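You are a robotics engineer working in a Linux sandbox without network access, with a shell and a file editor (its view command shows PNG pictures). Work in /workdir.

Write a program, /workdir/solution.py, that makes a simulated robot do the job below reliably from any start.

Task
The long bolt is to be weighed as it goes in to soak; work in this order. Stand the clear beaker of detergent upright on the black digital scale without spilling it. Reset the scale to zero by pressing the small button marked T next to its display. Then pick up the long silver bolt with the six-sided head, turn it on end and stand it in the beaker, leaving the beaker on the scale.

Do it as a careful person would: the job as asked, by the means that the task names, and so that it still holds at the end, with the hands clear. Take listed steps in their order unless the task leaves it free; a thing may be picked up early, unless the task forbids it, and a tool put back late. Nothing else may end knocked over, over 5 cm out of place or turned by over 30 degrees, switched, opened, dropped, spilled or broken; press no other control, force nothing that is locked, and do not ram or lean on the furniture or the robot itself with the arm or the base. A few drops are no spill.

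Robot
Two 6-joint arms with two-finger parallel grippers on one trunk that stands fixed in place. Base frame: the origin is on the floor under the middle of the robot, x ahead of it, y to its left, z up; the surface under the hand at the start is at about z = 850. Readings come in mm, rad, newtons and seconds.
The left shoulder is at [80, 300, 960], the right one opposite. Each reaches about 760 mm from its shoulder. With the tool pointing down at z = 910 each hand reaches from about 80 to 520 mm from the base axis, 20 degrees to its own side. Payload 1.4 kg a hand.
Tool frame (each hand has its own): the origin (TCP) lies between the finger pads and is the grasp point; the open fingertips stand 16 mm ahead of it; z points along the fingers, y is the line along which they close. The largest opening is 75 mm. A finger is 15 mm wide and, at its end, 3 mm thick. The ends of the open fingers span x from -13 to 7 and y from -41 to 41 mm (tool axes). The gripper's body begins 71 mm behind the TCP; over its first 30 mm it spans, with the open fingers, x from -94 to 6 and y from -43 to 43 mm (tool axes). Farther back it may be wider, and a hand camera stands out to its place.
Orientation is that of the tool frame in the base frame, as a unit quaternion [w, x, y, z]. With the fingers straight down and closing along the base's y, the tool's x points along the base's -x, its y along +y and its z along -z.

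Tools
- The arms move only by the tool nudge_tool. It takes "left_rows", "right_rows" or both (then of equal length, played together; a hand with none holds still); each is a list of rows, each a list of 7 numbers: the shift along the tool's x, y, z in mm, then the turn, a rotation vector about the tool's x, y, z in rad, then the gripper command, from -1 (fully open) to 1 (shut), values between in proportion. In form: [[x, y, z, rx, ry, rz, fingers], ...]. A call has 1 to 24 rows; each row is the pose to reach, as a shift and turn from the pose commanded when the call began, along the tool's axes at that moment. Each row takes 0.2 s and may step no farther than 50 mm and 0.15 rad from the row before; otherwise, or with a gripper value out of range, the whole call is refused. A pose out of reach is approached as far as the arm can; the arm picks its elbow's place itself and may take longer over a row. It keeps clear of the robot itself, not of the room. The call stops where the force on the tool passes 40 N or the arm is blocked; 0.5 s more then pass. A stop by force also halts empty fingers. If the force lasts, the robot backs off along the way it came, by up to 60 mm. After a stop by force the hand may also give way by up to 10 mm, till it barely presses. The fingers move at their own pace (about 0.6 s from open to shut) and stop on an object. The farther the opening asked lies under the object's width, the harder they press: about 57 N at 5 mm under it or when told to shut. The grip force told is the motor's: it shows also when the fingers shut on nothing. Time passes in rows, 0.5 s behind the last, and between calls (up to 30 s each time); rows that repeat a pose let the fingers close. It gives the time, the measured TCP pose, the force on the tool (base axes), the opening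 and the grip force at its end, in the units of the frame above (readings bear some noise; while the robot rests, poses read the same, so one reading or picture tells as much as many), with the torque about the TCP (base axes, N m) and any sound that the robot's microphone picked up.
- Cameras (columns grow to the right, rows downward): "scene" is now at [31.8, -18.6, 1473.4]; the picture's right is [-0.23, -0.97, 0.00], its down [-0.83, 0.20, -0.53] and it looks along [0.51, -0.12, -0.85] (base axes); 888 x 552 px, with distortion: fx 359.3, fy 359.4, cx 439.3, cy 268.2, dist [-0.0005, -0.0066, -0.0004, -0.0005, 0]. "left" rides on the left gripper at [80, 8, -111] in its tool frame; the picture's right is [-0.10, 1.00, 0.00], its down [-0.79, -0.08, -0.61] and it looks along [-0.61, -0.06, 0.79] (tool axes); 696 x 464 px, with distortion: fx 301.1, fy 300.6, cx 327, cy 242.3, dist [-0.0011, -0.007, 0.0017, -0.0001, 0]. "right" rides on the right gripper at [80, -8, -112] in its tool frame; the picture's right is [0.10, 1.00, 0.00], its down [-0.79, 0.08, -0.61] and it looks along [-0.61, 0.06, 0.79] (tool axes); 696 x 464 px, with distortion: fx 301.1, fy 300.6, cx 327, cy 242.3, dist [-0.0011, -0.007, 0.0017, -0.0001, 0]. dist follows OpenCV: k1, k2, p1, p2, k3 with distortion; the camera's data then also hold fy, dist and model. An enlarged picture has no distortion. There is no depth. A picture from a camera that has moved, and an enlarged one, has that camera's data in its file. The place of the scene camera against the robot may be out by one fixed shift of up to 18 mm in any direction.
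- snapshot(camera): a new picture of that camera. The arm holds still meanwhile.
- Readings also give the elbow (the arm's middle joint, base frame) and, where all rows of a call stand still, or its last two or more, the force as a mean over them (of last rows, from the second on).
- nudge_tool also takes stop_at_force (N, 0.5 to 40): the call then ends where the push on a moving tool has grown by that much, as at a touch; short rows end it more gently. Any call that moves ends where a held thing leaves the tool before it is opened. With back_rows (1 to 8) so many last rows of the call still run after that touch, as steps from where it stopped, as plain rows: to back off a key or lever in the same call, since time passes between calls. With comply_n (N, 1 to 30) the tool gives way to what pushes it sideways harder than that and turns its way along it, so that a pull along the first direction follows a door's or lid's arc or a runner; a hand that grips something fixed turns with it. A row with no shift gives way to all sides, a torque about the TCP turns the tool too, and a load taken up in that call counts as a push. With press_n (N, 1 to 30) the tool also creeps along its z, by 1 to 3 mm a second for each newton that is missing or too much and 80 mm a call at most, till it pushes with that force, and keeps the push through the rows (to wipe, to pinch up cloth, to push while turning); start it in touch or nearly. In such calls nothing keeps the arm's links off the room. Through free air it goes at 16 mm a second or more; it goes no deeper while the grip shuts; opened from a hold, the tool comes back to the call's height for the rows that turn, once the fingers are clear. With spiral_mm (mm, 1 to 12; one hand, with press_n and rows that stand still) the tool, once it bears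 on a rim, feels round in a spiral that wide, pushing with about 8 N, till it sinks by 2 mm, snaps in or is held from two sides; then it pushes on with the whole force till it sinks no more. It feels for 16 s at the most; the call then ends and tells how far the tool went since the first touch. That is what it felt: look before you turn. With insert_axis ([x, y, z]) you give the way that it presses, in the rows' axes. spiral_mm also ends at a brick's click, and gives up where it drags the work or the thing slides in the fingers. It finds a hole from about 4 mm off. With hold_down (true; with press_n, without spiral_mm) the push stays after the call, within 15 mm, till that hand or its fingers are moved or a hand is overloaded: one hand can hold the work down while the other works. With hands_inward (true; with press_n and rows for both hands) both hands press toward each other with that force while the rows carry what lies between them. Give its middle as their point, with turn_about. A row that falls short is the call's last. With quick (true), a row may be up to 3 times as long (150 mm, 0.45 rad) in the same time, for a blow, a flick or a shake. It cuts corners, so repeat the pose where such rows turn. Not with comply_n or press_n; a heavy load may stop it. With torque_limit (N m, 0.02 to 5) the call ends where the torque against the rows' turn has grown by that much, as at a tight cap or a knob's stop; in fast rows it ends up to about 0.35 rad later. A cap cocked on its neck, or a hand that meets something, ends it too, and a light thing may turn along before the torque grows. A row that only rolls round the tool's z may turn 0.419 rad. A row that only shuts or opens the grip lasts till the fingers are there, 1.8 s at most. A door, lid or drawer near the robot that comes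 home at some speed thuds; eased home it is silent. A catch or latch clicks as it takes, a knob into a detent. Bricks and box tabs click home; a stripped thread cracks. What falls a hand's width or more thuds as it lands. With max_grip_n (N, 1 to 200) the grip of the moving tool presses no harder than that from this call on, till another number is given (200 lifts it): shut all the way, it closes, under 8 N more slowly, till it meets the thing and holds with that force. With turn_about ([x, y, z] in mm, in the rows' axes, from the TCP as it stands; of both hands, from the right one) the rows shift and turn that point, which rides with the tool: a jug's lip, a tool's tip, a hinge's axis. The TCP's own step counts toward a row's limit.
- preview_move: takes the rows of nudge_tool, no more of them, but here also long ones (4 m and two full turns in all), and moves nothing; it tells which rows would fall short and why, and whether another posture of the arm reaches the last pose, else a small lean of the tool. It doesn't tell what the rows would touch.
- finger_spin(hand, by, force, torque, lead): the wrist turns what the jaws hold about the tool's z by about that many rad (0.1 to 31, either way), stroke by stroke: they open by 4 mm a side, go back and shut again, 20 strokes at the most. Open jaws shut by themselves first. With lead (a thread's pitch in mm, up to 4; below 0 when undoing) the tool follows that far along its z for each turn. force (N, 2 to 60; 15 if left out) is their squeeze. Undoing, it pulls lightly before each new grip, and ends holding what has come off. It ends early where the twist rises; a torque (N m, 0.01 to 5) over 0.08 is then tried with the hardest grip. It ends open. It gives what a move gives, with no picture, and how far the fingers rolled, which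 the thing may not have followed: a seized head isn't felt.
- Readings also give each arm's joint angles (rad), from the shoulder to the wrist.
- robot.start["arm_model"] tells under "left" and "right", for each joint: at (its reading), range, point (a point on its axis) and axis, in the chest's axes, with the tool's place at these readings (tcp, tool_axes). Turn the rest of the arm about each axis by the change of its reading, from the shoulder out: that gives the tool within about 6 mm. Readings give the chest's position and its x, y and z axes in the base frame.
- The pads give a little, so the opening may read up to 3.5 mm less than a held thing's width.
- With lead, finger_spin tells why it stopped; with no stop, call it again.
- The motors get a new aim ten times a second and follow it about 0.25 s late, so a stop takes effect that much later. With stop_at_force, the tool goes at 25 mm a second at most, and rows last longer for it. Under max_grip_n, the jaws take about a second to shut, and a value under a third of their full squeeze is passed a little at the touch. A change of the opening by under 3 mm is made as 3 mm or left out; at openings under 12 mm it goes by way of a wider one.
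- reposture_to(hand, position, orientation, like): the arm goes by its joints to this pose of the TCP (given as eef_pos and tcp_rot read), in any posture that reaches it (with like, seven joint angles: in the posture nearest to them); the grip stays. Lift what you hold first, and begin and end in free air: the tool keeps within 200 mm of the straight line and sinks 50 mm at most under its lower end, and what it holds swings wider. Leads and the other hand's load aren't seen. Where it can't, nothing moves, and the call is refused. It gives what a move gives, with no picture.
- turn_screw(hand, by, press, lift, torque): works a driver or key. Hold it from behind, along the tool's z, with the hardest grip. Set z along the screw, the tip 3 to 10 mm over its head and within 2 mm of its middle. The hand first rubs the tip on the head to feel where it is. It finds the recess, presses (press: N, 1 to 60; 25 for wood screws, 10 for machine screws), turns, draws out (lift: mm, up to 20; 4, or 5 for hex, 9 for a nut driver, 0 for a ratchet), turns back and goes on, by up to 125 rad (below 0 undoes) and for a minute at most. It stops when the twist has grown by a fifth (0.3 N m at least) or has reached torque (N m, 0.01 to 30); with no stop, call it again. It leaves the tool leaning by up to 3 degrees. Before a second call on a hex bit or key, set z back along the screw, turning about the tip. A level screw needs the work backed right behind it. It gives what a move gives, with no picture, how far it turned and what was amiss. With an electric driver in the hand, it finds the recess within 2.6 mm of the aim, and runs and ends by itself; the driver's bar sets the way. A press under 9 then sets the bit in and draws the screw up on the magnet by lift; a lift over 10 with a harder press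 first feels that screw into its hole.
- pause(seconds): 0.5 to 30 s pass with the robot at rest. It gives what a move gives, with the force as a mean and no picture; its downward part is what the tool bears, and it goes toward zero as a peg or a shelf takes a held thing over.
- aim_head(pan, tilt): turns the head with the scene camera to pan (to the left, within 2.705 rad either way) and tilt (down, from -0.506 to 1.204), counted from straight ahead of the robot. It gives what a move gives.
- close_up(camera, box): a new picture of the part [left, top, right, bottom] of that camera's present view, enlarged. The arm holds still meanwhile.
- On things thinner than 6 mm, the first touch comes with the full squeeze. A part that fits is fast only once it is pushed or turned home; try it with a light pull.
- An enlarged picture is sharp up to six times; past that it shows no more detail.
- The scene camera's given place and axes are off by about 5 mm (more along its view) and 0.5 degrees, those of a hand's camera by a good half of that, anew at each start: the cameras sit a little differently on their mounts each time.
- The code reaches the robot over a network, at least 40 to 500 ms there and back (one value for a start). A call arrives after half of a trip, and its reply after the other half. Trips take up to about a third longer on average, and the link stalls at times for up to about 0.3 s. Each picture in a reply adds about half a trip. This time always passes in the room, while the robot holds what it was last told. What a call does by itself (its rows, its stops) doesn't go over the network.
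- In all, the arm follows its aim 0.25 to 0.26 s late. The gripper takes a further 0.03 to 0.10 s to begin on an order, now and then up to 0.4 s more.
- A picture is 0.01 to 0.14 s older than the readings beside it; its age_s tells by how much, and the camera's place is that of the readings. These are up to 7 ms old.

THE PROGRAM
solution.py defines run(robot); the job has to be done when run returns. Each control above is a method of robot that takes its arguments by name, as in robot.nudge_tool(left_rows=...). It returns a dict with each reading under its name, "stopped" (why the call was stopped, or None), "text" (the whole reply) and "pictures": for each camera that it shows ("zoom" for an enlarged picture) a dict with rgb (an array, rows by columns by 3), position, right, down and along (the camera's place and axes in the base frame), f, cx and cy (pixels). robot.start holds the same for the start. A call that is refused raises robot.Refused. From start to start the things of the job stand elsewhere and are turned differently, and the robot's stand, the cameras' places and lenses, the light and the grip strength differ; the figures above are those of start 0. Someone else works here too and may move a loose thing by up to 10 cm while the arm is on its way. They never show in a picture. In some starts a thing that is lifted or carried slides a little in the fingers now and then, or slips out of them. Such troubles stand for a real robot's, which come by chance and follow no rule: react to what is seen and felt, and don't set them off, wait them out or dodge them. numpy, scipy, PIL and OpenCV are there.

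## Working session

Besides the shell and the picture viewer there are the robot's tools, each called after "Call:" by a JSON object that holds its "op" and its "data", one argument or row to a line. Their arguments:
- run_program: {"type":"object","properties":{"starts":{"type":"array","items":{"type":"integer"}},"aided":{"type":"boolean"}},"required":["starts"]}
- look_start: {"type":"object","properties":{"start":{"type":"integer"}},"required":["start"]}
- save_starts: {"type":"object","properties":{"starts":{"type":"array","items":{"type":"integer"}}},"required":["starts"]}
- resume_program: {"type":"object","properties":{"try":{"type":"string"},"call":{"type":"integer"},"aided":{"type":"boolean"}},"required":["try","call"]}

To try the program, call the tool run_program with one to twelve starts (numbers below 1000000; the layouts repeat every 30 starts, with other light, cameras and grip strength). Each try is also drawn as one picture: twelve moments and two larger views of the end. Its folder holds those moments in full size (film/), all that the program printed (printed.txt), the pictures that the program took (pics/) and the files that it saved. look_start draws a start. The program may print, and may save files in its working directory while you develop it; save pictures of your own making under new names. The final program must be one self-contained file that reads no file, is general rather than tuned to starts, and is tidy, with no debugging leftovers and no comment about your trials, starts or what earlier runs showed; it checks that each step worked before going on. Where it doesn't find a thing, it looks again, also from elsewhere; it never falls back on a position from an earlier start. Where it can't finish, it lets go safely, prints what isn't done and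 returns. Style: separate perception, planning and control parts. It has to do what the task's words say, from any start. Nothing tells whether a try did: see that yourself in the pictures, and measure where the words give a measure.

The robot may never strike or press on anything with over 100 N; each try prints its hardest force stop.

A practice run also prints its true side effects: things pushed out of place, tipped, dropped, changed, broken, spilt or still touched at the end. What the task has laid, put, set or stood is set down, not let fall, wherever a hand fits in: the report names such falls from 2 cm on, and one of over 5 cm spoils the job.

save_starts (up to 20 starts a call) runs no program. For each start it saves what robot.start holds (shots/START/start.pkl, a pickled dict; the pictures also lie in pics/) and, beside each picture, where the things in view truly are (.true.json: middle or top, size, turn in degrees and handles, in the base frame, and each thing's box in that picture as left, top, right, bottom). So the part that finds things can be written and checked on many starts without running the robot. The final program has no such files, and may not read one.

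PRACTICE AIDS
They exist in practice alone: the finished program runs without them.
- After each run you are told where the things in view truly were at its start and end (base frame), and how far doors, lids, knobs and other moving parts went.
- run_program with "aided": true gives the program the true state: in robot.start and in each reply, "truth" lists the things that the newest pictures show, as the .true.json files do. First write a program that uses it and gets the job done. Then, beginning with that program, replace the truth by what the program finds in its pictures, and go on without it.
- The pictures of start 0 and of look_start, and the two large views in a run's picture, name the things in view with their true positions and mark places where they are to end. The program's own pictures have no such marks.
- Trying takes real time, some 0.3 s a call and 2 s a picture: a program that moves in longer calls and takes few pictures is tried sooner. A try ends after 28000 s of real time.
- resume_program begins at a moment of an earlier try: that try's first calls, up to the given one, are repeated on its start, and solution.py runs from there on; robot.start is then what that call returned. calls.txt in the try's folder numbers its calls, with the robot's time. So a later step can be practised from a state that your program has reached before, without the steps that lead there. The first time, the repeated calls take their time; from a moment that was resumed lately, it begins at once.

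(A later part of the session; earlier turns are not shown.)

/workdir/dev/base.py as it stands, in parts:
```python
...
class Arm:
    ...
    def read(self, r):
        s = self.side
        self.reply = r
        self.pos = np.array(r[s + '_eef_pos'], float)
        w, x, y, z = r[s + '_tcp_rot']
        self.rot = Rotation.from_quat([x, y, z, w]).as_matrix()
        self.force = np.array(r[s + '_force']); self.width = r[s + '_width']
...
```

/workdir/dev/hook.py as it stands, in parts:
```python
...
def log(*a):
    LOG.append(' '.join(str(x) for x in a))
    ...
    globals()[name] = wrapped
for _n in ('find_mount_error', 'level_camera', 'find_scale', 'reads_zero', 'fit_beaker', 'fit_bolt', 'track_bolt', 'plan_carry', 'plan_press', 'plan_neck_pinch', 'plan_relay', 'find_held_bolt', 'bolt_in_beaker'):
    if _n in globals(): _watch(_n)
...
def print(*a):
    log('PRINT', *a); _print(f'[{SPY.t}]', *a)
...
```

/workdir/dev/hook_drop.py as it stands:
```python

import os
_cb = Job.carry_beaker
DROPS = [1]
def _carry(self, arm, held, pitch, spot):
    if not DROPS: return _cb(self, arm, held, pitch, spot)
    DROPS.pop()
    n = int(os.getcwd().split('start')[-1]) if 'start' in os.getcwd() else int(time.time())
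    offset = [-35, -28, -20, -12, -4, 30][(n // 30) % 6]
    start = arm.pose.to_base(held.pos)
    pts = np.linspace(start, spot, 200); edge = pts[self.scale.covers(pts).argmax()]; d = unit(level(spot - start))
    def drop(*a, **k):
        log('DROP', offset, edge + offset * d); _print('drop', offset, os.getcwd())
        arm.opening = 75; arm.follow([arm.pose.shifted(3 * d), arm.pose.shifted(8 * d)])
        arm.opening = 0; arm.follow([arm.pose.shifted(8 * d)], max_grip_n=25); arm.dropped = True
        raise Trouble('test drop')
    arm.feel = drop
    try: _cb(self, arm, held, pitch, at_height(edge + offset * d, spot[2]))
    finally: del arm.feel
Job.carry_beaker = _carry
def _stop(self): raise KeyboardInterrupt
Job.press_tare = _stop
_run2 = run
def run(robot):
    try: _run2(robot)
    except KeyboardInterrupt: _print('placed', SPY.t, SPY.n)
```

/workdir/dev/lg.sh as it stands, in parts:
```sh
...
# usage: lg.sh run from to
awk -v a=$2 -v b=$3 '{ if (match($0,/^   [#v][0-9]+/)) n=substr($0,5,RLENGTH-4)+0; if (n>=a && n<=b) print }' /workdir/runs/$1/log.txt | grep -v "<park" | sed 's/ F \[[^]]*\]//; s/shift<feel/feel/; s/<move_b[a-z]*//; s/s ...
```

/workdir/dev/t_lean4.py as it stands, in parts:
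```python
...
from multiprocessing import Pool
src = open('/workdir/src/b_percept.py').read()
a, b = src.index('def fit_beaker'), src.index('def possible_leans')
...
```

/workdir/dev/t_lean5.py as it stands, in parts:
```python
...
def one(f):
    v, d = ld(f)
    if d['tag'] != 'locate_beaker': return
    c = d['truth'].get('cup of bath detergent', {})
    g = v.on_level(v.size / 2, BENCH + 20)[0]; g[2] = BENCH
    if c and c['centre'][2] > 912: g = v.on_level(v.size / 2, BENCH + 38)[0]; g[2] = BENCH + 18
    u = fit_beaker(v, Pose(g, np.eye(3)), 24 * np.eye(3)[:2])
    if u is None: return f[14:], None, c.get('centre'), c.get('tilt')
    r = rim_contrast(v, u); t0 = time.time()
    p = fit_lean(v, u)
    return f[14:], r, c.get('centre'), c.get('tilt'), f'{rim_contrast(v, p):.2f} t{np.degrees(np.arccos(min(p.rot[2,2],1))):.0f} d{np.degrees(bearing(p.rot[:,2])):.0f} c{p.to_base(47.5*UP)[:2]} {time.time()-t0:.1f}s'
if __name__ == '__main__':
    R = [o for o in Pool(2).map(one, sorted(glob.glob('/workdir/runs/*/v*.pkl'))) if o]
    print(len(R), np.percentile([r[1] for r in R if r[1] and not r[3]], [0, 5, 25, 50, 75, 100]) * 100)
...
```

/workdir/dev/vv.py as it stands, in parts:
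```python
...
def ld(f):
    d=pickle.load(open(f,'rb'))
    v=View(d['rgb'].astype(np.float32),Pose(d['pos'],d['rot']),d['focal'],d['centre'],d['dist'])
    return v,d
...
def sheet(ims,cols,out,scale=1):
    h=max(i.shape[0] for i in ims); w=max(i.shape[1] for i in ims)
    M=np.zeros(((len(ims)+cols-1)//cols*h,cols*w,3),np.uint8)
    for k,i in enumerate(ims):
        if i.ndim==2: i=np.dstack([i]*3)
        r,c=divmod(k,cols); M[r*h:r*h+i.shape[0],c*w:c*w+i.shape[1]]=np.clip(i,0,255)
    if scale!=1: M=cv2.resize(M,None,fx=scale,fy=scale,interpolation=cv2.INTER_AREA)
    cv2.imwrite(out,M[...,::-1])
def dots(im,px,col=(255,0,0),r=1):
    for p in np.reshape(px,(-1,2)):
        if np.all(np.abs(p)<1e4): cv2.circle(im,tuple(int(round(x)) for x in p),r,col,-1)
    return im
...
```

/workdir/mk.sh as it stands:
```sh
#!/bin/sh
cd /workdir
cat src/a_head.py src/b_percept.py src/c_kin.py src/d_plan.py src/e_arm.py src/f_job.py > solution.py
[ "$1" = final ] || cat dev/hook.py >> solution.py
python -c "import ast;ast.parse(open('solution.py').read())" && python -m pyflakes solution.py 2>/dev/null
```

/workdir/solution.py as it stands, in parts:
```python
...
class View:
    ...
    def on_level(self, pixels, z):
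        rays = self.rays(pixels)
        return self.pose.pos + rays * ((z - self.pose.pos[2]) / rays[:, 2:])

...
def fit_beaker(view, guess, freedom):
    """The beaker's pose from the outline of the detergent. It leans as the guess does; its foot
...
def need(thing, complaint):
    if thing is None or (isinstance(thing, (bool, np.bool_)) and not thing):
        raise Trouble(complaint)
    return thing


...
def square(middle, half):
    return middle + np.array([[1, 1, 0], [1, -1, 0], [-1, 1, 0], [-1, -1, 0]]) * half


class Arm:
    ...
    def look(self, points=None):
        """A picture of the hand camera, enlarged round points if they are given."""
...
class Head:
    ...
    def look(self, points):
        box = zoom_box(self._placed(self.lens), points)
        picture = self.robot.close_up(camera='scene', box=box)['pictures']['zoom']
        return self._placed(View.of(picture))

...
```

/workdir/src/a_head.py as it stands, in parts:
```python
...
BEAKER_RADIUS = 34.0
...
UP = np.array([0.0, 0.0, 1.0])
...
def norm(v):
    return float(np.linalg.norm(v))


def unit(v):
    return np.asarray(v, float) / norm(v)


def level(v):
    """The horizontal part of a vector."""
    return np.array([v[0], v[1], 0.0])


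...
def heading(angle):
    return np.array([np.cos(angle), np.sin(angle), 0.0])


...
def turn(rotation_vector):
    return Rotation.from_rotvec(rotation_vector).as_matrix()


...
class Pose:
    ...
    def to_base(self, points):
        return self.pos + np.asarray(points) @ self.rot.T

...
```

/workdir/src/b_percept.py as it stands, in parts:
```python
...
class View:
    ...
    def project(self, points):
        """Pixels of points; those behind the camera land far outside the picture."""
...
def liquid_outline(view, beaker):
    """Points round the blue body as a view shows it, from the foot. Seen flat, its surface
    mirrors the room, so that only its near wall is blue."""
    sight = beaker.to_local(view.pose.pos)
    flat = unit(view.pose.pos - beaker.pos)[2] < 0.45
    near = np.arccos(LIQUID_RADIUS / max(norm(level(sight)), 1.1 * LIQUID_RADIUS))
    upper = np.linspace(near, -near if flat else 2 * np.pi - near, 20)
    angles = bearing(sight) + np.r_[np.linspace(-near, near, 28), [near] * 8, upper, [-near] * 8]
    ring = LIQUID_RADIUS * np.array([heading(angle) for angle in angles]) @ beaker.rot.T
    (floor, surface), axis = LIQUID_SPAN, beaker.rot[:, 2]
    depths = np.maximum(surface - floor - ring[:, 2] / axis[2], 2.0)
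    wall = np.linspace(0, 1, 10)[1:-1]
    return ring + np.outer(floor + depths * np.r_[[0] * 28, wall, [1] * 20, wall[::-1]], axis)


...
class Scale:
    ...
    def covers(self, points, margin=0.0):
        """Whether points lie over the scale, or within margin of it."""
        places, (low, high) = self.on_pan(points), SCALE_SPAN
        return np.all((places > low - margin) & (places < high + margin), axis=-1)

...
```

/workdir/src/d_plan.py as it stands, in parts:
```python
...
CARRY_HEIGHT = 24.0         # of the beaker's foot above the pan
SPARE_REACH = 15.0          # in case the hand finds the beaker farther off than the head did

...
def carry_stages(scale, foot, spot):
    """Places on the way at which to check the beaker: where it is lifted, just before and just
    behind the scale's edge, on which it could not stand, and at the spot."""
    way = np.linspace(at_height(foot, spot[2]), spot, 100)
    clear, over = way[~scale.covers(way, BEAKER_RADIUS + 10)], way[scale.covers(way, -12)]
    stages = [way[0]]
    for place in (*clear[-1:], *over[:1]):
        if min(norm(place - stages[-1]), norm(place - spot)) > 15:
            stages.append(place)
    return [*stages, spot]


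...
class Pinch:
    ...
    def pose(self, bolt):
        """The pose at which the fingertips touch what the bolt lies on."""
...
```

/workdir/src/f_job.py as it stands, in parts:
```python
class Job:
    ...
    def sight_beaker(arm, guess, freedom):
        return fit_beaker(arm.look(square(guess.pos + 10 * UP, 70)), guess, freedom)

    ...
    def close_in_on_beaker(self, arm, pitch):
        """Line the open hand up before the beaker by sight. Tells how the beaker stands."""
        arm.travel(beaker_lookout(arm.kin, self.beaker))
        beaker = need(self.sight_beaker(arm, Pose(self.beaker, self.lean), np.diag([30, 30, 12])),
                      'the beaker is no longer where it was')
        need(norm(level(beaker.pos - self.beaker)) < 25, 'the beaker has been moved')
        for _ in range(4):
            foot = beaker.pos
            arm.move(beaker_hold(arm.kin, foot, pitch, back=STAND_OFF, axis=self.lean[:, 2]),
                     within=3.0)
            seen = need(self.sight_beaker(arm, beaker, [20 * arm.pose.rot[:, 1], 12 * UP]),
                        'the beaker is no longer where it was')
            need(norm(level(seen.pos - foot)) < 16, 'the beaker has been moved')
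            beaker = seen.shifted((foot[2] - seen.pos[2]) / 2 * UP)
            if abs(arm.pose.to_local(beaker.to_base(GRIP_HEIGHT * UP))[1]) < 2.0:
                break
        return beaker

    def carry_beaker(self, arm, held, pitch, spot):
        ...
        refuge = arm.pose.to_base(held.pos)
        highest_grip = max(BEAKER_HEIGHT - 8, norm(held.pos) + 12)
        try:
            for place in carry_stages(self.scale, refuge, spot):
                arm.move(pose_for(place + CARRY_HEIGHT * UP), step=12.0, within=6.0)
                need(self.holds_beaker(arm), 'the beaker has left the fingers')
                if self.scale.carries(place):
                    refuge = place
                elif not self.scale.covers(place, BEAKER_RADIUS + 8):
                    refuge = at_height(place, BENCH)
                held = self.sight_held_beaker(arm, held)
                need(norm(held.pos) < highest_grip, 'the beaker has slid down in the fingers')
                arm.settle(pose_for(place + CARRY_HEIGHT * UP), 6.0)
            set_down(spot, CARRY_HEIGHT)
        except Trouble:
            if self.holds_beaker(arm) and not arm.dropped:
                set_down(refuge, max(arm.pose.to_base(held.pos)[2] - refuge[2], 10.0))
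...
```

```bash
cd /workdir; sed -i "s/^for _n in ('find_mount_error'/_fb = fit_beaker\n_fl = fit_lean\ndef fit_lean(*a):\n    global fit_beaker\n    keep, fit_beaker = fit_beaker, _fb\n    r = _fl(*a); fit_beaker = keep; log(' = fit_lean', _show(r)); return r\nfor _n in ('find_mount_error'/" dev/hook.py
cat > dev/seg.sh <<'E'
#!/bin/bash
# usage: seg.sh run pattern lines
awk "/$2/{f=1} f{print}" /workdir/runs/$1/log.txt | awk '/= fit_beaker/{if(last) next; last=1; print; next} {last=0; print}' | head -$3 | cut -c1-150 | grep -v "<park" | sed 's/ F \[[^]]*\]//' | grep -v "scene\|reads_zero" | awk '/TRUTH/{printf "%s", " |T" substr($0,12); next} /^ =/{printf "%s",$0; next} {printf "\n%s",$0}' | sed 's/  */ /g; s/yaw/y/g; s/shift<feel<set_down/feel/; s/<move_beaker//; s/<carry_beaker//'; echo
E
bash dev/seg.sh 029_start667 SLID 150 | grep -v close_in; grep -n "TRUTH scale" runs/029_start547/log.txt; grep -B6 -m2 "TRUTH scale" runs/029_start547/log.txt | tail -7 | cut -c1-150
```

```text
SLID 30
 v069 right sight_beaker = fit_beaker None
 #70 111.1 r 9r [581. 102.6 969. ] p62 w 67.7 20.8 move<set_down |T cup [572.0, 86.0, 915.0] y -128.0 tilt 2 [866.0, 964.0]
 #71 112.2 r 1r [577.3 104.7 968.8] p62 w 67.7 21.4 settle<move<set_down |T cup [569.0, 88.0, 915.0] y -127.0 tilt 2 [866.0, 963.0]
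 #72 113.4 r 1r [577.1 105.5 968.8] p62 w 67.7 20.7 feel |T cup [568.0, 88.0, 915.0] y -127.0 tilt 2 [866.0, 963.0]
 #73 114.6 r 1r [577.5 106.5 967.9] p62 w 67.7 21.4 feel |T cup [568.0, 89.0, 914.0] y -127.0 tilt 3 [865.0, 964.0]
 #74 115.7 r 1r [578.3 107. 967.7] p63 w 67.7 21.6 feel |T cup [569.0, 89.0, 914.0] y -127.0 tilt 3 [865.0, 964.0]
 #75 116.8 r 1r [579.5 108. 966.9] p64 w 67.7 20.6 feel |T cup [569.0, 90.0, 914.0] y -127.0 tilt 4 [864.0, 964.0]
 #76 118.0 r 1r [578.1 106.9 967.2] p63 w 67.7 21.4 feel |T cup [567.0, 88.0, 914.0] y -127.0 tilt 5 [863.0, 965.0]
 #77 119.3 r 2r [577.4 106.9 969. ] p62 w 75.0 0.1 grip<release_beaker |T cup [560.0, 96.0, 905.0] y -129.0 tilt 18 [844.0, 965.0]
 #78 121.6 r 7r [524.2 66.6 983.9] p62 w 75.0 0.0 shift<release_beaker 
PRINT Looking again: the beaker has slid down in the fingers. = fit_beaker [572.3 93.1 850. ] tilt 0 to 0 = plan_carry Carry(right p60 -5 0)
 v085 right sight_beaker = fit_beaker [564.9 91.2 860.1] tilt 16 to 105
 v087 right sight_beaker = fit_beaker [563.4 93.2 862.7] tilt 16 to 105
 v089 right sight_beaker = fit_beaker [563.4 93.2 862.8] tilt 16 to 105
 #90 145.1 r 10r [556.9 111.3 926.3] p62 w 75.0 0.0 move |T cup [577.0, 110.0, 906.0] y -127.0 tilt 33 [842.0, 971.0]
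 #91 147.1 r 2r [560. 109.5 929.1] p62 w 63.4 26.3 grip |T cup [582.0, 110.0, 906.0] y -121.0 tilt 35 [844.0, 968.0]
 #92 149.2 r 6r [563.9 93. 936. ] p56 w 63.3 24.5 move |T cup [579.0, 100.0, 910.0] y -111.0 tilt 32 [844.0, 975.0]
 #93 151.3 r 5r [569.9 94.6 947.1] p58 w 63.3 24.3 settle<move |T cup [585.0, 101.0, 920.0] y -112.0 tilt 30 [855.0, 985.0]
 #94 153.0 r 4r [572.9 95.6 966.9] p60 w 63.3 25.4 settle<move |T cup [589.0, 103.0, 941.0] y -112.0 tilt 28 [876.0, 1005.0]
 v095 right sight_beaker = fit_beaker None
 #96 154.8 r 1r [571.3 97.2 974.4] p61 w 63.3 24.4 move<set_down |T cup [590.0, 103.0, 949.0] y -113.0 tilt 27 [885.0, 1013.0]
 #97 156.0 r 1r [571.8 97.7 975.6] p61 w 63.3 24.5 feel |T cup [590.0, 103.0, 950.0] y -113.0 tilt 27 [886.0, 1014.0]
 #98 157.1 r 1r [571.4 97.7 973.6] p61 w 63.3 24.3 feel |T cup [590.0, 103.0, 948.0] y -113.0 tilt 27 [884.0, 1012.0]
 #99 158.3 r 1r [570.6 97.9 969.1] p61 w 63.2 24.3 feel |T cup [589.0, 104.0, 944.0] y -113.0 tilt 27 [880.0, 1008.0]
 #100 159.5 r 1r [570.6 99.2 968.7] p61 w 63.2 24.3 feel |T cup [589.0, 105.0, 943.0] y -113.0 tilt 27 [879.0, 1007.0]
 #101 160.6 r 1r [569.8 98.6 963. ] p61 w 63.2 24.2 feel |T cup [589.0, 104.0, 937.0] y -113.0 tilt 27 [873.0, 1001.0]
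 #102 161.8 r 1r [570.5 99.1 962.9] p61 w 63.2 24.3 feel |T cup [589.0, 105.0, 938.0] y -113.0 tilt 27 [874.0, 1002.0]
 #103 162.9 r 1r [570.6 98.6 959.6] p61 w 63.2 23.8 feel |T cup [589.0, 105.0, 934.0] y -113.0 tilt 26 [870.0, 998.0]
 #104 164.0 r 1r [570. 99.3 956.6] p61 w 63.2 24.1 feel |T cup [589.0, 105.0, 932.0] y -113.0 tilt 26 [868.0, 996.0]
 #105 165.1 r 1r [570.2 98.8 954.6] p61 w 63.2 24.1 feel |T cup [589.0, 105.0, 930.0] y -113.0 tilt 26 [866.0, 994.0]
 #106 166.2 r 1r [570.9 99.7 954.9] p62 w 63.2 23.9 feel |T cup [590.0, 105.0, 930.0] y -113.0 tilt 26 [867.0, 994.0]
 #107 167.3 r 1r [570.2 98.9 950.5] p62 w 63.2 24.0 feel |T cup [589.0, 105.0, 926.0] y -113.0 tilt 26 [862.0, 989.0]
 #108 168.6 r 1r [571. 98.4 949.2] p62 w 63.2 24.5 feel |T cup [590.0, 105.0, 924.0] y -113.0 tilt 26 [861.0, 988.0]
 #109 169.7 r 1r [570.3 98.1 945.8] p62 w 63.2 24.2 feel |T cup [589.0, 105.0, 921.0] y -113.0 tilt 26 [858.0, 985.0]
 #110 171.3 r 2r [574.3 102.5 953.1] p64 w 75.0 0.0 grip<release_beaker |T cup [570.0, 93.0, 897.0] y -112.0 tilt 0 [850.0, 945.0]
 #111 173.6 r 7r [521.9 60.8 959.9] p64 w 75.0 0.2 shift<release_beaker 
PRINT Looking again: the right hand met nothing where it should have. = fit_beaker [573. 95.6 850. ] tilt 0 to 0 = plan_carry Carry(right p60 -5 0)
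 v119 right sight_beaker = fit_beaker [582.4 113.7 837.2] tilt 0 to 0
 v122 right sight_beaker = fit_beaker [582.4 113.7 850.6] tilt 0 to 0
 #123 194.7 r 10r [581.3 113.2 907.7] p60 w 75.0 0.0 move |T cup [573.0, 95.0, 898.0] y -105.0 tilt 0 [850.0, 945.0]
 #124 196.4 r 2r [582. 113.1 908.3] p60 w 67.3 26.9 grip |T cup [572.0, 96.0, 898.0] y -106.0 tilt 0 [850.0, 946.0]
 #125 198.8 r 7r [578.3 109.9 930.9] p57 w 67.3 26.6 move |T cup [567.0, 94.0, 920.0] y -106.0 tilt 4 [870.0, 971.0] |T scale [659.0, -31.0, 859.0] y -89.0 tilt 0 [850.0, 868.0]
 #126 200.7 r 5r [580.1 112.3 941.5] p58 w 67.3 27.6 settle<move |T cup [568.0, 97.0, 930.0] y -105.0 tilt 3 [880.0, 980.0]
 #127 202.5 r 4r [581.6 113.8 958.7] p60 w 67.3 26.6 settle<move |T cup [570.0, 98.0, 946.0] y -106.0 tilt 0 [898.0, 994.0]
 v128 right sight_beaker = fit_beaker [581.5 114.7 896.2] tilt 0 to -31
 #129 205.9 r 9r [627.4 47.7 961.9] p61 w 67.3 26.5 move |T cup [613.0, 35.0, 950.0] y -112.0 tilt 0 [902.0, 998.0]
 v130 right sight_beaker = fit_beaker [627.6 49.2 899.5] tilt 1 to -81
 #131 209.4 r 10r [676.3 -24.5 972.3] p62 w 67.0 25.3 move |T cup [660.0, -36.0, 961.0] y -118.0 tilt 0 [913.0, 1009.0]
 #132 211.1 r 4r [678.1 -26. 960.6] p60 w 67.0 24.4 settle<move |T cup [662.0, -38.0, 950.0] y -118.0 tilt 1 [901.0, 998.0] |T cup [662.0, -38.0, 949.0] y -118.0 tilt 1 [901.0, 998.0]
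 v133 right sight_beaker = fit_beaker [678.4 -25. 896.8] tilt 0 to -69
 #134 213.1 r 1r [676.1 -26.6 954.6] p60 w 67.0 24.3 move<set_down |T cup [660.0, -39.0, 944.0] y -118.0 tilt 2 [895.0, 993.0]
 #135 214.2 r 1r [676.6 -26.5 953.6] p60 w 67.0 24.5 feel |T cup [660.0, -39.0, 943.0] y -118.0 tilt 2 [894.0, 992.0]
 #136 215.4 r 1r [677.4 -26.5 950.2] p60 w 67.0 24.5 feel |T cup [661.0, -39.0, 939.0] y -118.0 tilt 2 [890.0, 988.0]
 #137 216.5 r 1r [676.6 -26.6 944.8] p60 w 67.0 24.8 feel |T cup [661.0, -39.0, 934.0] y -118.0 tilt 2 [885.0, 983.0]
 #138 217.6 r 1r [677.4 -26.3 942.6] p60 w 67.0 24.8 feel |T cup [661.0, -38.0, 932.0] y -118.0 tilt 1 [883.0, 981.0]
 #139 218.8 r 1r [677.3 -25.9 937.7] p60 w 67.0 24.1 feel |T cup [661.0, -38.0, 927.0] y -118.0 tilt 1 [878.0, 976.0]
 #140 220.0 r 1r [677. -26.3 934. ] p60 w 67.0 24.5 feel |T cup [661.0, -39.0, 923.0] y -118.0 tilt 2 [874.0, 972.0]
 #141 221.2 r 1r [677.3 -26.4 930.3] p60 w 67.0 24.8 feel |T cup [661.0, -39.0, 919.0] y -118.0 tilt 2 [871.0, 968.0]
 #142 222.5 r 1r [677.8 -25.9 927.4] p60 w 67.0 24.3 feel |T cup [662.0, -38.0, 917.0] y -118.0 tilt 1 [868.0, 965.0]
 #143 223.7 r 1r [678.9 -25.2 926.8] p61 w 67.0 24.3 feel |T cup [663.0, -38.0, 916.0] y -118.0 tilt 1 [868.0, 964.0]
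 #144 224.8 r 1r [681.2 -24.5 927.1] p62 w 67.0 24.2 feel |T cup [666.0, -37.0, 916.0] y -118.0 tilt 1 [868.0, 964.0]
 #145 225.9 r 1r [680.9 -24.3 927.7] p62 w 66.8 24.6 feel 
 #146 227.4 r 2r [680.4 -25.4 926.3] p61 w 75.0 0.0 grip<release_beaker |T cup [666.0, -37.0, 915.0] y -118.0 tilt 0 [868.0, 963.0]
 #147 229.8 r 7r [618.9 -52.8 933.9] p61 w 75.0 0.1 shift<release_beaker 
3:      TRUTH scale [660.0, -30.0, 859.0] yaw -90.0 tilt 0 [850.0, 868.0]
153:      TRUTH scale [659.0, -32.0, 859.0] yaw -89.0 tilt 0 [850.0, 868.0]
156:      TRUTH scale [660.0, -30.0, 861.0] yaw -90.0 tilt 1 [849.0, 873.0]
159:      TRUTH scale [664.0, -29.0, 873.0] yaw -93.0 tilt 11 [845.0, 901.0]
161:      TRUTH scale [664.0, -26.0, 859.0] yaw -93.0 tilt 0 [850.0, 868.0]
 = fit_beaker [568.   96.  852.7] tilt 0 to 0
   #92 132.1 r 10r [567.2  95.9 914.3] p60 F [-6.6 -5.6  0.7] w 75.1 0.0 move<move_beaker  
   #93 133.7 r 2r [567.4  96.7 915.5] p60 F [-4.4 -3.6 -0.7] w 67.6 21.3 grip<move_beaker  
      TRUTH cup [570.0, 95.0, 898.0] yaw -128.0 tilt 0 [850.0, 945.0]
   #94 135.7 r 6r [558.9  90.5 922. ] p55 F [-3.4 -2.5 -3.3] w 67.6 21.3 move<carry_beaker<move_beaker  
      TRUTH cup [560.0, 87.0, 904.0] yaw -128.0 tilt 5 [852.0, 955.0]
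      TRUTH scale [659.0, -32.0, 859.0] yaw -89.0 tilt 0 [850.0, 868.0]
```

```bash
cd /workdir/dev; cat > t_lean6.py <<'E'
from vv import *
import re
ims=[]
for run, n in (('029_start667','089'),('028_start449','060'),('027_start402','059'),('027_start385','063'),('027_start426','068'),('029_start667','122')):
    v,d=ld(f'/workdir/runs/{run}/v{n}.pkl')
    L=open(f'/workdir/runs/{run}/log.txt').read().split('\n')
    i=[k for k,l in enumerate(L) if l.startswith(f'   v{n}')][0]
    m=re.search(r'\[(.*)\] tilt (\d+) to (-?\d+)',L[i+1]); foot=np.array(m[1].split(),float); t,a=np.radians([int(m[2]),int(m[3])])
    p=Pose(foot,turn(t*heading(a+np.pi/2)))
    im=np.ascontiguousarray(v.rgb.astype(np.uint8))
    ring=np.array([heading(x) for x in np.linspace(0,6.28,60)])*34
    dots(im,v.project(foot+liquid_outline(v,p)),(255,255,0),2)
    for h in (45,66,95): dots(im,v.project(p.to_base(ring+h*UP)),(0,255,0),2)
    print(run,n,L[i+1],d['truth']['cup of bath detergent']['tilt'])
    ims.append(im)
sheet(ims,3,'/workdir/view/m.png',0.7)
E
python t_lean6.py
```

```text
029_start667 089  = fit_beaker [563.4  93.2 862.8] tilt 16 to 105 18
028_start449 060  = fit_beaker [556.6  59.4 865.6] tilt 22 to 150 23
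027_start402 059  = fit_beaker [661.5  26.9 866.1] tilt 20 to 105 23
027_start385 063  = fit_beaker [636.6 117.4 868.3] tilt 24 to 105 27
027_start426 068  = fit_beaker [537.1  96.6 864.1] tilt 20 to 174 24
029_start667 122  = fit_beaker [582.4 113.7 850.6] tilt 0 to 0 0
```

View /workdir/view/m.png

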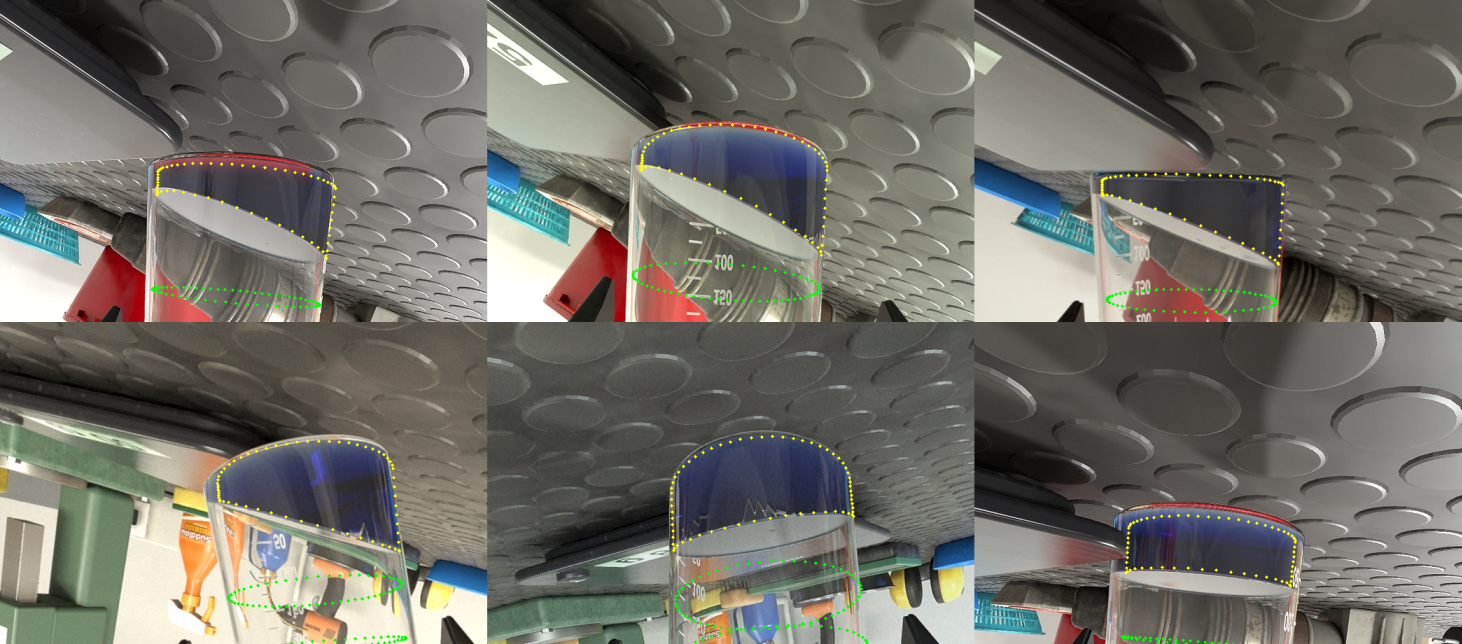

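```bash
cd /workdir; python - <<'E'
p='src/b_percept.py'; s=open(p).read()
s=s.replace('''    """Points round the blue body as a view shows it, from the foot. Seen flat, its surface
    mirrors the room, so that only its near wall is blue."""''','''    """Points round the blue body as a view shows it, from the foot. Seen flat, its surface
    mirrors the room, so that only its near wall is blue. In a leaning beaker it shows a little
    toward the deep side."""''')
s=s.replace('''    return ring + np.outer(floor + depths * np.r_[[0] * 28, wall, [1] * 20, wall[::-1]], axis)
''','''    heights = floor + depths * np.r_[[0] * 28, wall, [1] * 20, wall[::-1]]
    return ring + np.outer(heights, axis) + 8 * level(axis)
''')
open(p,'w').write(s)
p='src/d_plan.py'; s=open(p).read()
s=s.replace("way[~scale.covers(way, BEAKER_RADIUS + 10)]","way[~scale.covers(way, SCALE_BERTH)]")
s=s.replace('''SPARE_REACH = 15.0 ''','''SCALE_BERTH = 62.0          # from the scale to the foot of a beaker that is well clear of it
SPARE_REACH = 15.0 ''')
open(p,'w').write(s)
p='src/f_job.py'; s=open(p).read()
s=s.replace("self.scale.covers(place, BEAKER_RADIUS + 8)","self.scale.covers(place, SCALE_BERTH)")
open(p,'w').write(s)
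E
cd dev; sed -i "s/    p = fit_lean(v, u)/    p = fit_lean(v, u)\n    if p is None: return f[14:], r, c.get('centre'), c.get('tilt'), 'NONE'/; s#runs/\*/v#runs/02[6-9]*/v#; s/    if d\['tag'\] != 'locate_beaker': return/    if d['tag'] != 'locate_beaker' or (d['truth'].get('cup of bath detergent', {}).get('tilt') or 0) > 60: return/" t_lean5.py; python t_lean5.py
```

```text
87 [56.  66.7 70.2 71.5 74.4 79.4]
026_start402/v051.pkl 0.22484271 [648.0, 35.0, 907.0] 23 0.65 t22 d90 c[650.1  32.7] 3.0s
026_start426/v052.pkl 0.26475874 [518.0, 91.0, 906.0] 23 0.63 t22 d165 c[519.8  88.1] 3.3s
027_start385/v055.pkl 0.20075403 [625.0, 132.0, 907.0] 27 0.67 t26 d90 c[631.7 127.8] 3.1s
027_start402/v053.pkl 0.24150726 [653.0, 36.0, 907.0] 23 0.69 t22 d90 c[654.7  33.3] 3.2s
027_start426/v054.pkl 0.19297117 [518.0, 98.0, 905.0] 24 0.59 t26 d180 c[520.  90.] 3.0s
027_start449/v052.pkl 0.27482727 [530.0, 68.0, 906.0] 25 0.66 t26 d150 c[539.7  68.6] 3.0s
028_start440/v058.pkl 0.27498773 [630.0, 137.0, 906.0] 22 0.76 t22 d90 c[637. 133.] 3.2s
028_start449/v052.pkl 0.2809865 [529.0, 65.0, 907.0] 23 0.68 t22 d135 c[539.   67.4] 3.1s
028_start449/v071.pkl 0.2557474 [594.0, 90.0, 906.0] 21 0.69 t22 d90 c[601.6  85.8] 3.0s
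029_start667/v082.pkl 0.2900708 [560.0, 96.0, 905.0] 18 0.71 t16 d120 c[562.4  98.4] 3.1s
```

```bash
cd /workdir; python - <<'E'
import glob,re,numpy as np
R=[]
for f in sorted(glob.glob('runs/0[12]*/log.txt')):
    L=open(f).read().split('\n'); head=None; got=False
    for i,l in enumerate(L):
        m=re.match(r' = fit_beaker \[([^\]]*)\]',l)
        if not m: continue
        p=np.array(m[1].split(),float)
        if 'scene' in L[i-1]: head=p; got=False
        elif head is not None and not got and re.match(r'   v\d+ (left|right)',L[i-1]):
            got=True; R.append((np.linalg.norm((p-head)[:2]),f[5:-8],L[i-1].split()[1],(p-head).round(0),head.round(0))); break
R.sort(key=lambda r:-r[0])
print(len(R),np.percentile([r[0] for r in R],[50,75,90,95]))
for r in R[:12]: print(round(r[0],1),*r[1:])
E
sed -n 1,42p runs/029_start667/log.txt | cut -c1-160 | grep -v "<park"; tail -2 runs/029_start667/log.txt; cat src/c_kin.py
```

```text
62 [ 4.36796854  7.16729717 11.43436508 12.98970696]
17.2 019_start114 right [10. 14. -8.] [498. 206. 850.]
16.3 014_start102 right [ 9. 14. -9.] [566. 131. 850.]
13.2 012_start20 left [-7. 11.  2.] [546. 304. 850.]
13.0 022_start326 right [ 7. 11. -9.] [468. 233. 850.]
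12.8 027_start449 right [ 6. 11. -2.] [501.  96. 850.]
12.4 019_start110 left [-5. 11.  2.] [548. 298. 850.]
11.5 029_start667 right [ 4. 11. -6.] [464. 234. 850.]
11.2 026_start486 right [ 7.  9. -3.] [414. 161. 850.]
10.5 019_start112 right [ 5.  9. -2.] [465. 227. 850.]
10.0 022_start312 right [ 5.  9. -3.] [566. 134. 850.]
10.0 028_start457 right [-3.  9.  1.] [460. 223. 850.]
9.1 012_start0 left [-6.  7.  3.] [479. 167. 850.]
      TRUTH cup [461.0, 230.0, 897.0] yaw -113.0 tilt 0 [850.0, 945.0]
      TRUTH bolt [527.0, -153.0, 856.0] yaw 178.0 tilt 0 [850.0, 862.0]
      TRUTH scale [660.0, -30.0, 859.0] yaw -90.0 tilt 0 [850.0, 868.0]
   #1 1.8 l 5r [304.5 297.9 925.2] p1 F [-0.7 -1.1 -2.8] w 75.0 0.0 shift<clear_hands<survey  
   #5 10.2 r 5r [ 395.2 -298.8  922.2] p1 F [ 0.5  0.6 -2.2] w 75.0 0.0 shift<clear_hands<survey  
   v011 scene calibrate
 = level_camera (rot[-0.6  0.3 -0. ], -3.56)
   v012 scene overview
   v013 scene see_scale
 = find_scale Scale(btn [578.1 -80.2 871. ] zero None)
 = reads_zero True
   v014 left calibrate_camera
 = find_mount_error [ 3.  -0.4 -3.8]
   #15 26.2 l 16r [ 422.2   74.4 1007.4] p21 F [-3.6  3.7 -0.8] w 75.0 0.0 travel<calibrate_joints<<genexpr>  
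   v016 left calibrate_joints
 = level_camera (rot[0.2 1.3 2.7], -3.53)
   v017 left calibrate_joints
 = find_scale Scale(btn [585.5 -93.7 871. ] zero None)
   v019 scene see_scale
 = reads_zero True
   v020 right calibrate_camera
 = find_mount_error [ 0.4 -2.7 -2.2]
   #21 37.4 r 15r [ 437.7 -103.7 1007.3] p21 F [-8.7 -4.6 -4.9] w 75.0 0.1 travel<calibrate_joints<<genexpr>  
   v022 right calibrate_joints
 = level_camera (rot[ 2.6 -0.1 -1. ], -1.74)
   v023 right calibrate_joints
 = find_scale Scale(btn [581.  -83.9 871. ] zero None)
   v025 scene see_scale
 = reads_zero True
   v026 scene overview
   v027 scene locate_beaker
 = fit_beaker [463.7 233.7 850. ] tilt 0 to 0
   v028 scene see_scale
 = reads_zero True
left bend [0.  0.  0.  1.2 0.5 2.7] trim [-1.5 16.3 -5. ] mount [ 3.  -0.4 -3.8]
right bend [ 0.   0.   0.  -1.3 -1.8  1.8] trim [-3.6 -2.9  0. ] mount [ 0.4 -2.7 -2.2]


# ---------------------------------------------------------------------------------------------
# Planning
# ---------------------------------------------------------------------------------------------

class Kinematics:
    """Joint angles of one arm: base yaw, shoulder, elbow, wrist pitch, wrist yaw, roll.

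    The tool is not quite where it is read to be: the joints differ from their readings by bend,
    and the whole arm is shifted by trim. Poses are real ones unless they are called readings."""

    STRAIGHTEST_ELBOW = 0.17

    def __init__(self, model, chest):
        used = [0, 1, 3, 4, 5, 6]
        self.points = np.array(model['point'])[used] + chest
        self.axes = np.array([unit(model['axis'][joint]) for joint in used])
        self.at = np.array(model['at'])[used]
        self.limits = np.array(model['range'])[used]
        self.home = Pose(np.array(model['tcp']) + chest,
                         turn(rotvec(np.array(model['tool_axes']).T)))
        self.bend, self.trim = np.zeros(6), np.zeros(3)
        base, shoulder, elbow, wrist, swivel, roll = self.points
        centre = roll + self.axes[5] * ((swivel - roll) @ self.axes[5])
        self.foot = at_height(base, shoulder[2])
        self.lengths = [norm(b - a) for a, b in itertools.pairwise(
            [self.foot, shoulder, elbow, wrist, centre])]
        self.centre = self.home.to_local(centre)
        angles, axes = self._solve(self.home)
        self.signs = np.sign((axes * self.axes).sum(1))
        self.zeros = self.at - self.signs * angles
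        self.limits[2, 0] = self.zeros[2] + self.STRAIGHTEST_ELBOW

    def _solve(self, pose):
        crank, upper, fore, link = self.lengths
        centre = pose.to_base(self.centre) - self.foot
        yaw = bearing(centre)
        out, side = heading(yaw), heading(yaw + np.pi / 2)
        across, along = pose.rot[:, 0], pose.rot[:, 2]
        dip = np.arctan2(-along[2], along @ out)
        neck = np.cos(dip) * out - np.sin(dip) * UP
        hinge = -np.sin(dip) * out - np.cos(dip) * UP
        span = centre - link * neck - crank * out
        cosine = np.clip((span @ span - upper ** 2 - fore ** 2) / (2 * upper * fore), -1, 1)
        elbow = np.arccos(cosine)
        shoulder = (np.arctan2(-span[2], span @ out)
                    - np.arctan2(fore * np.sin(elbow), upper + fore * cosine))
        swing = np.arctan2(-along @ side, along @ neck)
        roll = np.arctan2(-pose.rot[:, 1] @ hinge, across @ hinge)
        return (np.array([yaw, shoulder, elbow, wrap(dip - shoulder - elbow), swing, roll]),
                np.array([UP, side, side, side, hinge, along]))

    def _inverse(self, reading):
        return self.zeros + self.signs * self._solve(reading)[0]

    def _forward(self, joints):
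        pos, rot = self.home.pos, self.home.rot
        swings = turn(self.axes * (joints - self.at)[:, None])
        for point, swing in zip(self.points[::-1], swings[::-1]):
            pos, rot = point + swing @ (pos - point), swing @ rot
        return Pose(pos, rot)

    def joints(self, pose):
        return self._inverse(pose.shifted(-self.trim)) - self.bend

    def pose(self, joints):
        return self._forward(joints + self.bend).shifted(self.trim)

    def actual(self, reading):
        return self.pose(self._inverse(reading))

    def reading(self, pose):
        return self._forward(self.joints(pose))

    def calibrate(self, reading, pose):
        """Bend the wrist and shift the arm so that this reading means this pose."""
        joints = self._inverse(reading)
        self.bend[3:] = least_squares(
            lambda wrist: rotvec(self._forward(joints + np.r_[0, 0, 0, wrist]).rot @ pose.rot.T),
            np.zeros(3)).x
        self.trim = pose.pos - self._forward(joints + self.bend).pos

    def slack(self, *poses):
        """The least angle that any joint has left at these poses; below 0 if out of reach."""
        joints = np.array([self.joints(pose) for pose in poses])
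        return min((joints - self.limits[:, 0]).min(), (self.limits[:, 1] - joints).min())

    def strain(self, *poses):
        """A cost of poses near the limits of the joints, where the arm is hard to steer."""
        slack = self.slack(*poses)
        return (max(0.35 - slack, 0) / 0.1) ** 2 if slack > 0.03 else np.inf

    def azimuth(self, point):
        return bearing(point - self.trim - self.foot)

    def outpost(self, azimuth, radius, z):
        """The point at that azimuth and distance from the arm's base, at height z."""
        return at_height(self.foot + radius * heading(azimuth), z)


# --- Paths

def lowest(pose, load=()):
    """Height of the lowest point of the hand and of what it holds (points in the tool frame)."""
    return pose.to_base(np.vstack([FINGER_CORNERS, CAMERA_CORNERS, *load]))[:, 2].min()


def straight_path(start, goal, step, swing=0.1):
    """Poses along a straight line, at most step and swing apart, easing in and out."""
    rows = max(norm(goal.pos - start.pos) / step, norm(rotvec(goal.rot @ start.rot.T)) / swing)
    paces = np.ones(max(int(np.ceil(rows)), 1))
    if len(paces) > 1:
        paces = np.r_[0.5, paces, 0.5]
    return [start.toward(goal, share) for share in np.cumsum(paces) / paces.sum()]


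def arched_path(kin, start, goal, floor, step, load=()):
    """Poses of a move by the joints that rises above floor first and comes down only at its end."""
    def raised(joints):
        joints = joints.copy()
        while lowest(kin.pose(joints), load) < floor and joints[1] > kin.limits[1, 0] + 0.1:
            joints[1] -= 0.02
        return joints

    first, last = kin.joints(start), kin.joints(goal)
    corners = [first, *map(raised, np.linspace(raised(first), raised(last), 9)), last]
    dense = [kin.pose(joints) for a, b in itertools.pairwise(corners)
             for joints in np.linspace(a, b, 21)[1:]]
    gaps = [max(norm(b.pos - a.pos) / step, norm(rotvec(b.rot @ a.rot.T)) / 0.11) + 1e-9
            for a, b in itertools.pairwise([start, *dense])]
    progress = np.cumsum(gaps)
    paces = np.r_[0.5, np.ones(int(progress[-1]) + 1), 0.5]
    marks = np.cumsum(paces) / paces.sum() * progress[-1]
    return [dense[min(index, len(dense) - 1)] for index in np.searchsorted(progress, marks)]
```

```bash
cd /workdir/dev; cat > t_look.py <<'E'
from vv import *
import re
R=[]
for f in sorted(glob.glob('/workdir/runs/0[12]*/log.txt')):
    L=open(f).read().split('\n'); head=None; got=False; tilt=0
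    for i,l in enumerate(L):
        m=re.match(r' = fit_beaker \[([^\]]*)\]',l)
        if not m: continue
        p=np.array(m[1].split(),float)
        if 'scene' in L[i-1]: head=p; got=False
        elif head is not None and not got and re.match(r'   v\d+ (left|right)',L[i-1]):
            got=True
            if 'tilt' in l and 'tilt 0' not in l: continue
            try: v,d=ld(os.path.dirname(f)+'/'+L[i-1].split()[0]+'.pkl')
            except Exception: continue
            if d['truth'] and (d['truth']['cup of bath detergent'].get('tilt') or 0) > 3: continue
            if norm(p-head)>28: continue
            a=unit(level(d['tool'][:,2])); s=p-v.pose.pos
            R.append([(p-head)@a,(p-head)@np.cross(UP,a),(p-head)[2],norm(level(s))/-s[2]])
R=np.array(R); print(len(R),R.mean(0),R.std(0),np.corrcoef(R[:,0],R[:,2])[0,1])
for k in (0,.25,.5,.75,1):
    e=R[:,0]+k*R[:,2]*R[:,3]; print(k,np.array([e.mean(),e.std(),e.min(),e.max()]))
E
python t_look.py
```

```text
78 [3.2 2.3 0.1 1.4] [5.1 2.7 3.9 0. ] -0.6118215329591868
0 [ 3.2  5.1 -7.8 18.5]
0.25 [ 3.2  4.4 -7.  14.4]
0.5 [ 3.3  4.1 -6.1 11.6]
0.75 [ 3.3  4.2 -5.2 12.5]
1 [ 3.4  4.6 -5.8 14.9]
```

```bash
cd /workdir; python - <<'E'
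p='src/f_job.py'; s=open(p).read()
old=s[s.index("        beaker = need(self.sight_beaker(arm, Pose(self.beaker, self.lean)"):s.index("        need(norm(level(beaker.pos - self.beaker)) < 25")]
new='''        view = arm.look(square(self.beaker + 10 * UP, 70))
        beaker = need(fit_beaker(view, Pose(self.beaker, self.lean), np.diag([30, 30, 12])),
                      'the beaker is no longer where it was')
        # Its apparent size and the height of its foot tell its distance about equally well.
        beaker.pos = view.on_level(view.project(beaker.pos), (beaker.pos + self.beaker)[2] / 2)[0]
'''
s=s.replace(old,new)
open(p,'w').write(s)
E
./mk.sh; cat dev/hook_drop.py >> solution.py; sed -i 's/def drop(\*a, \*\*k):/def drop(*a, **k):/' solution.py; awk 'length>100' src/*.py
```

```text
(no output)
```

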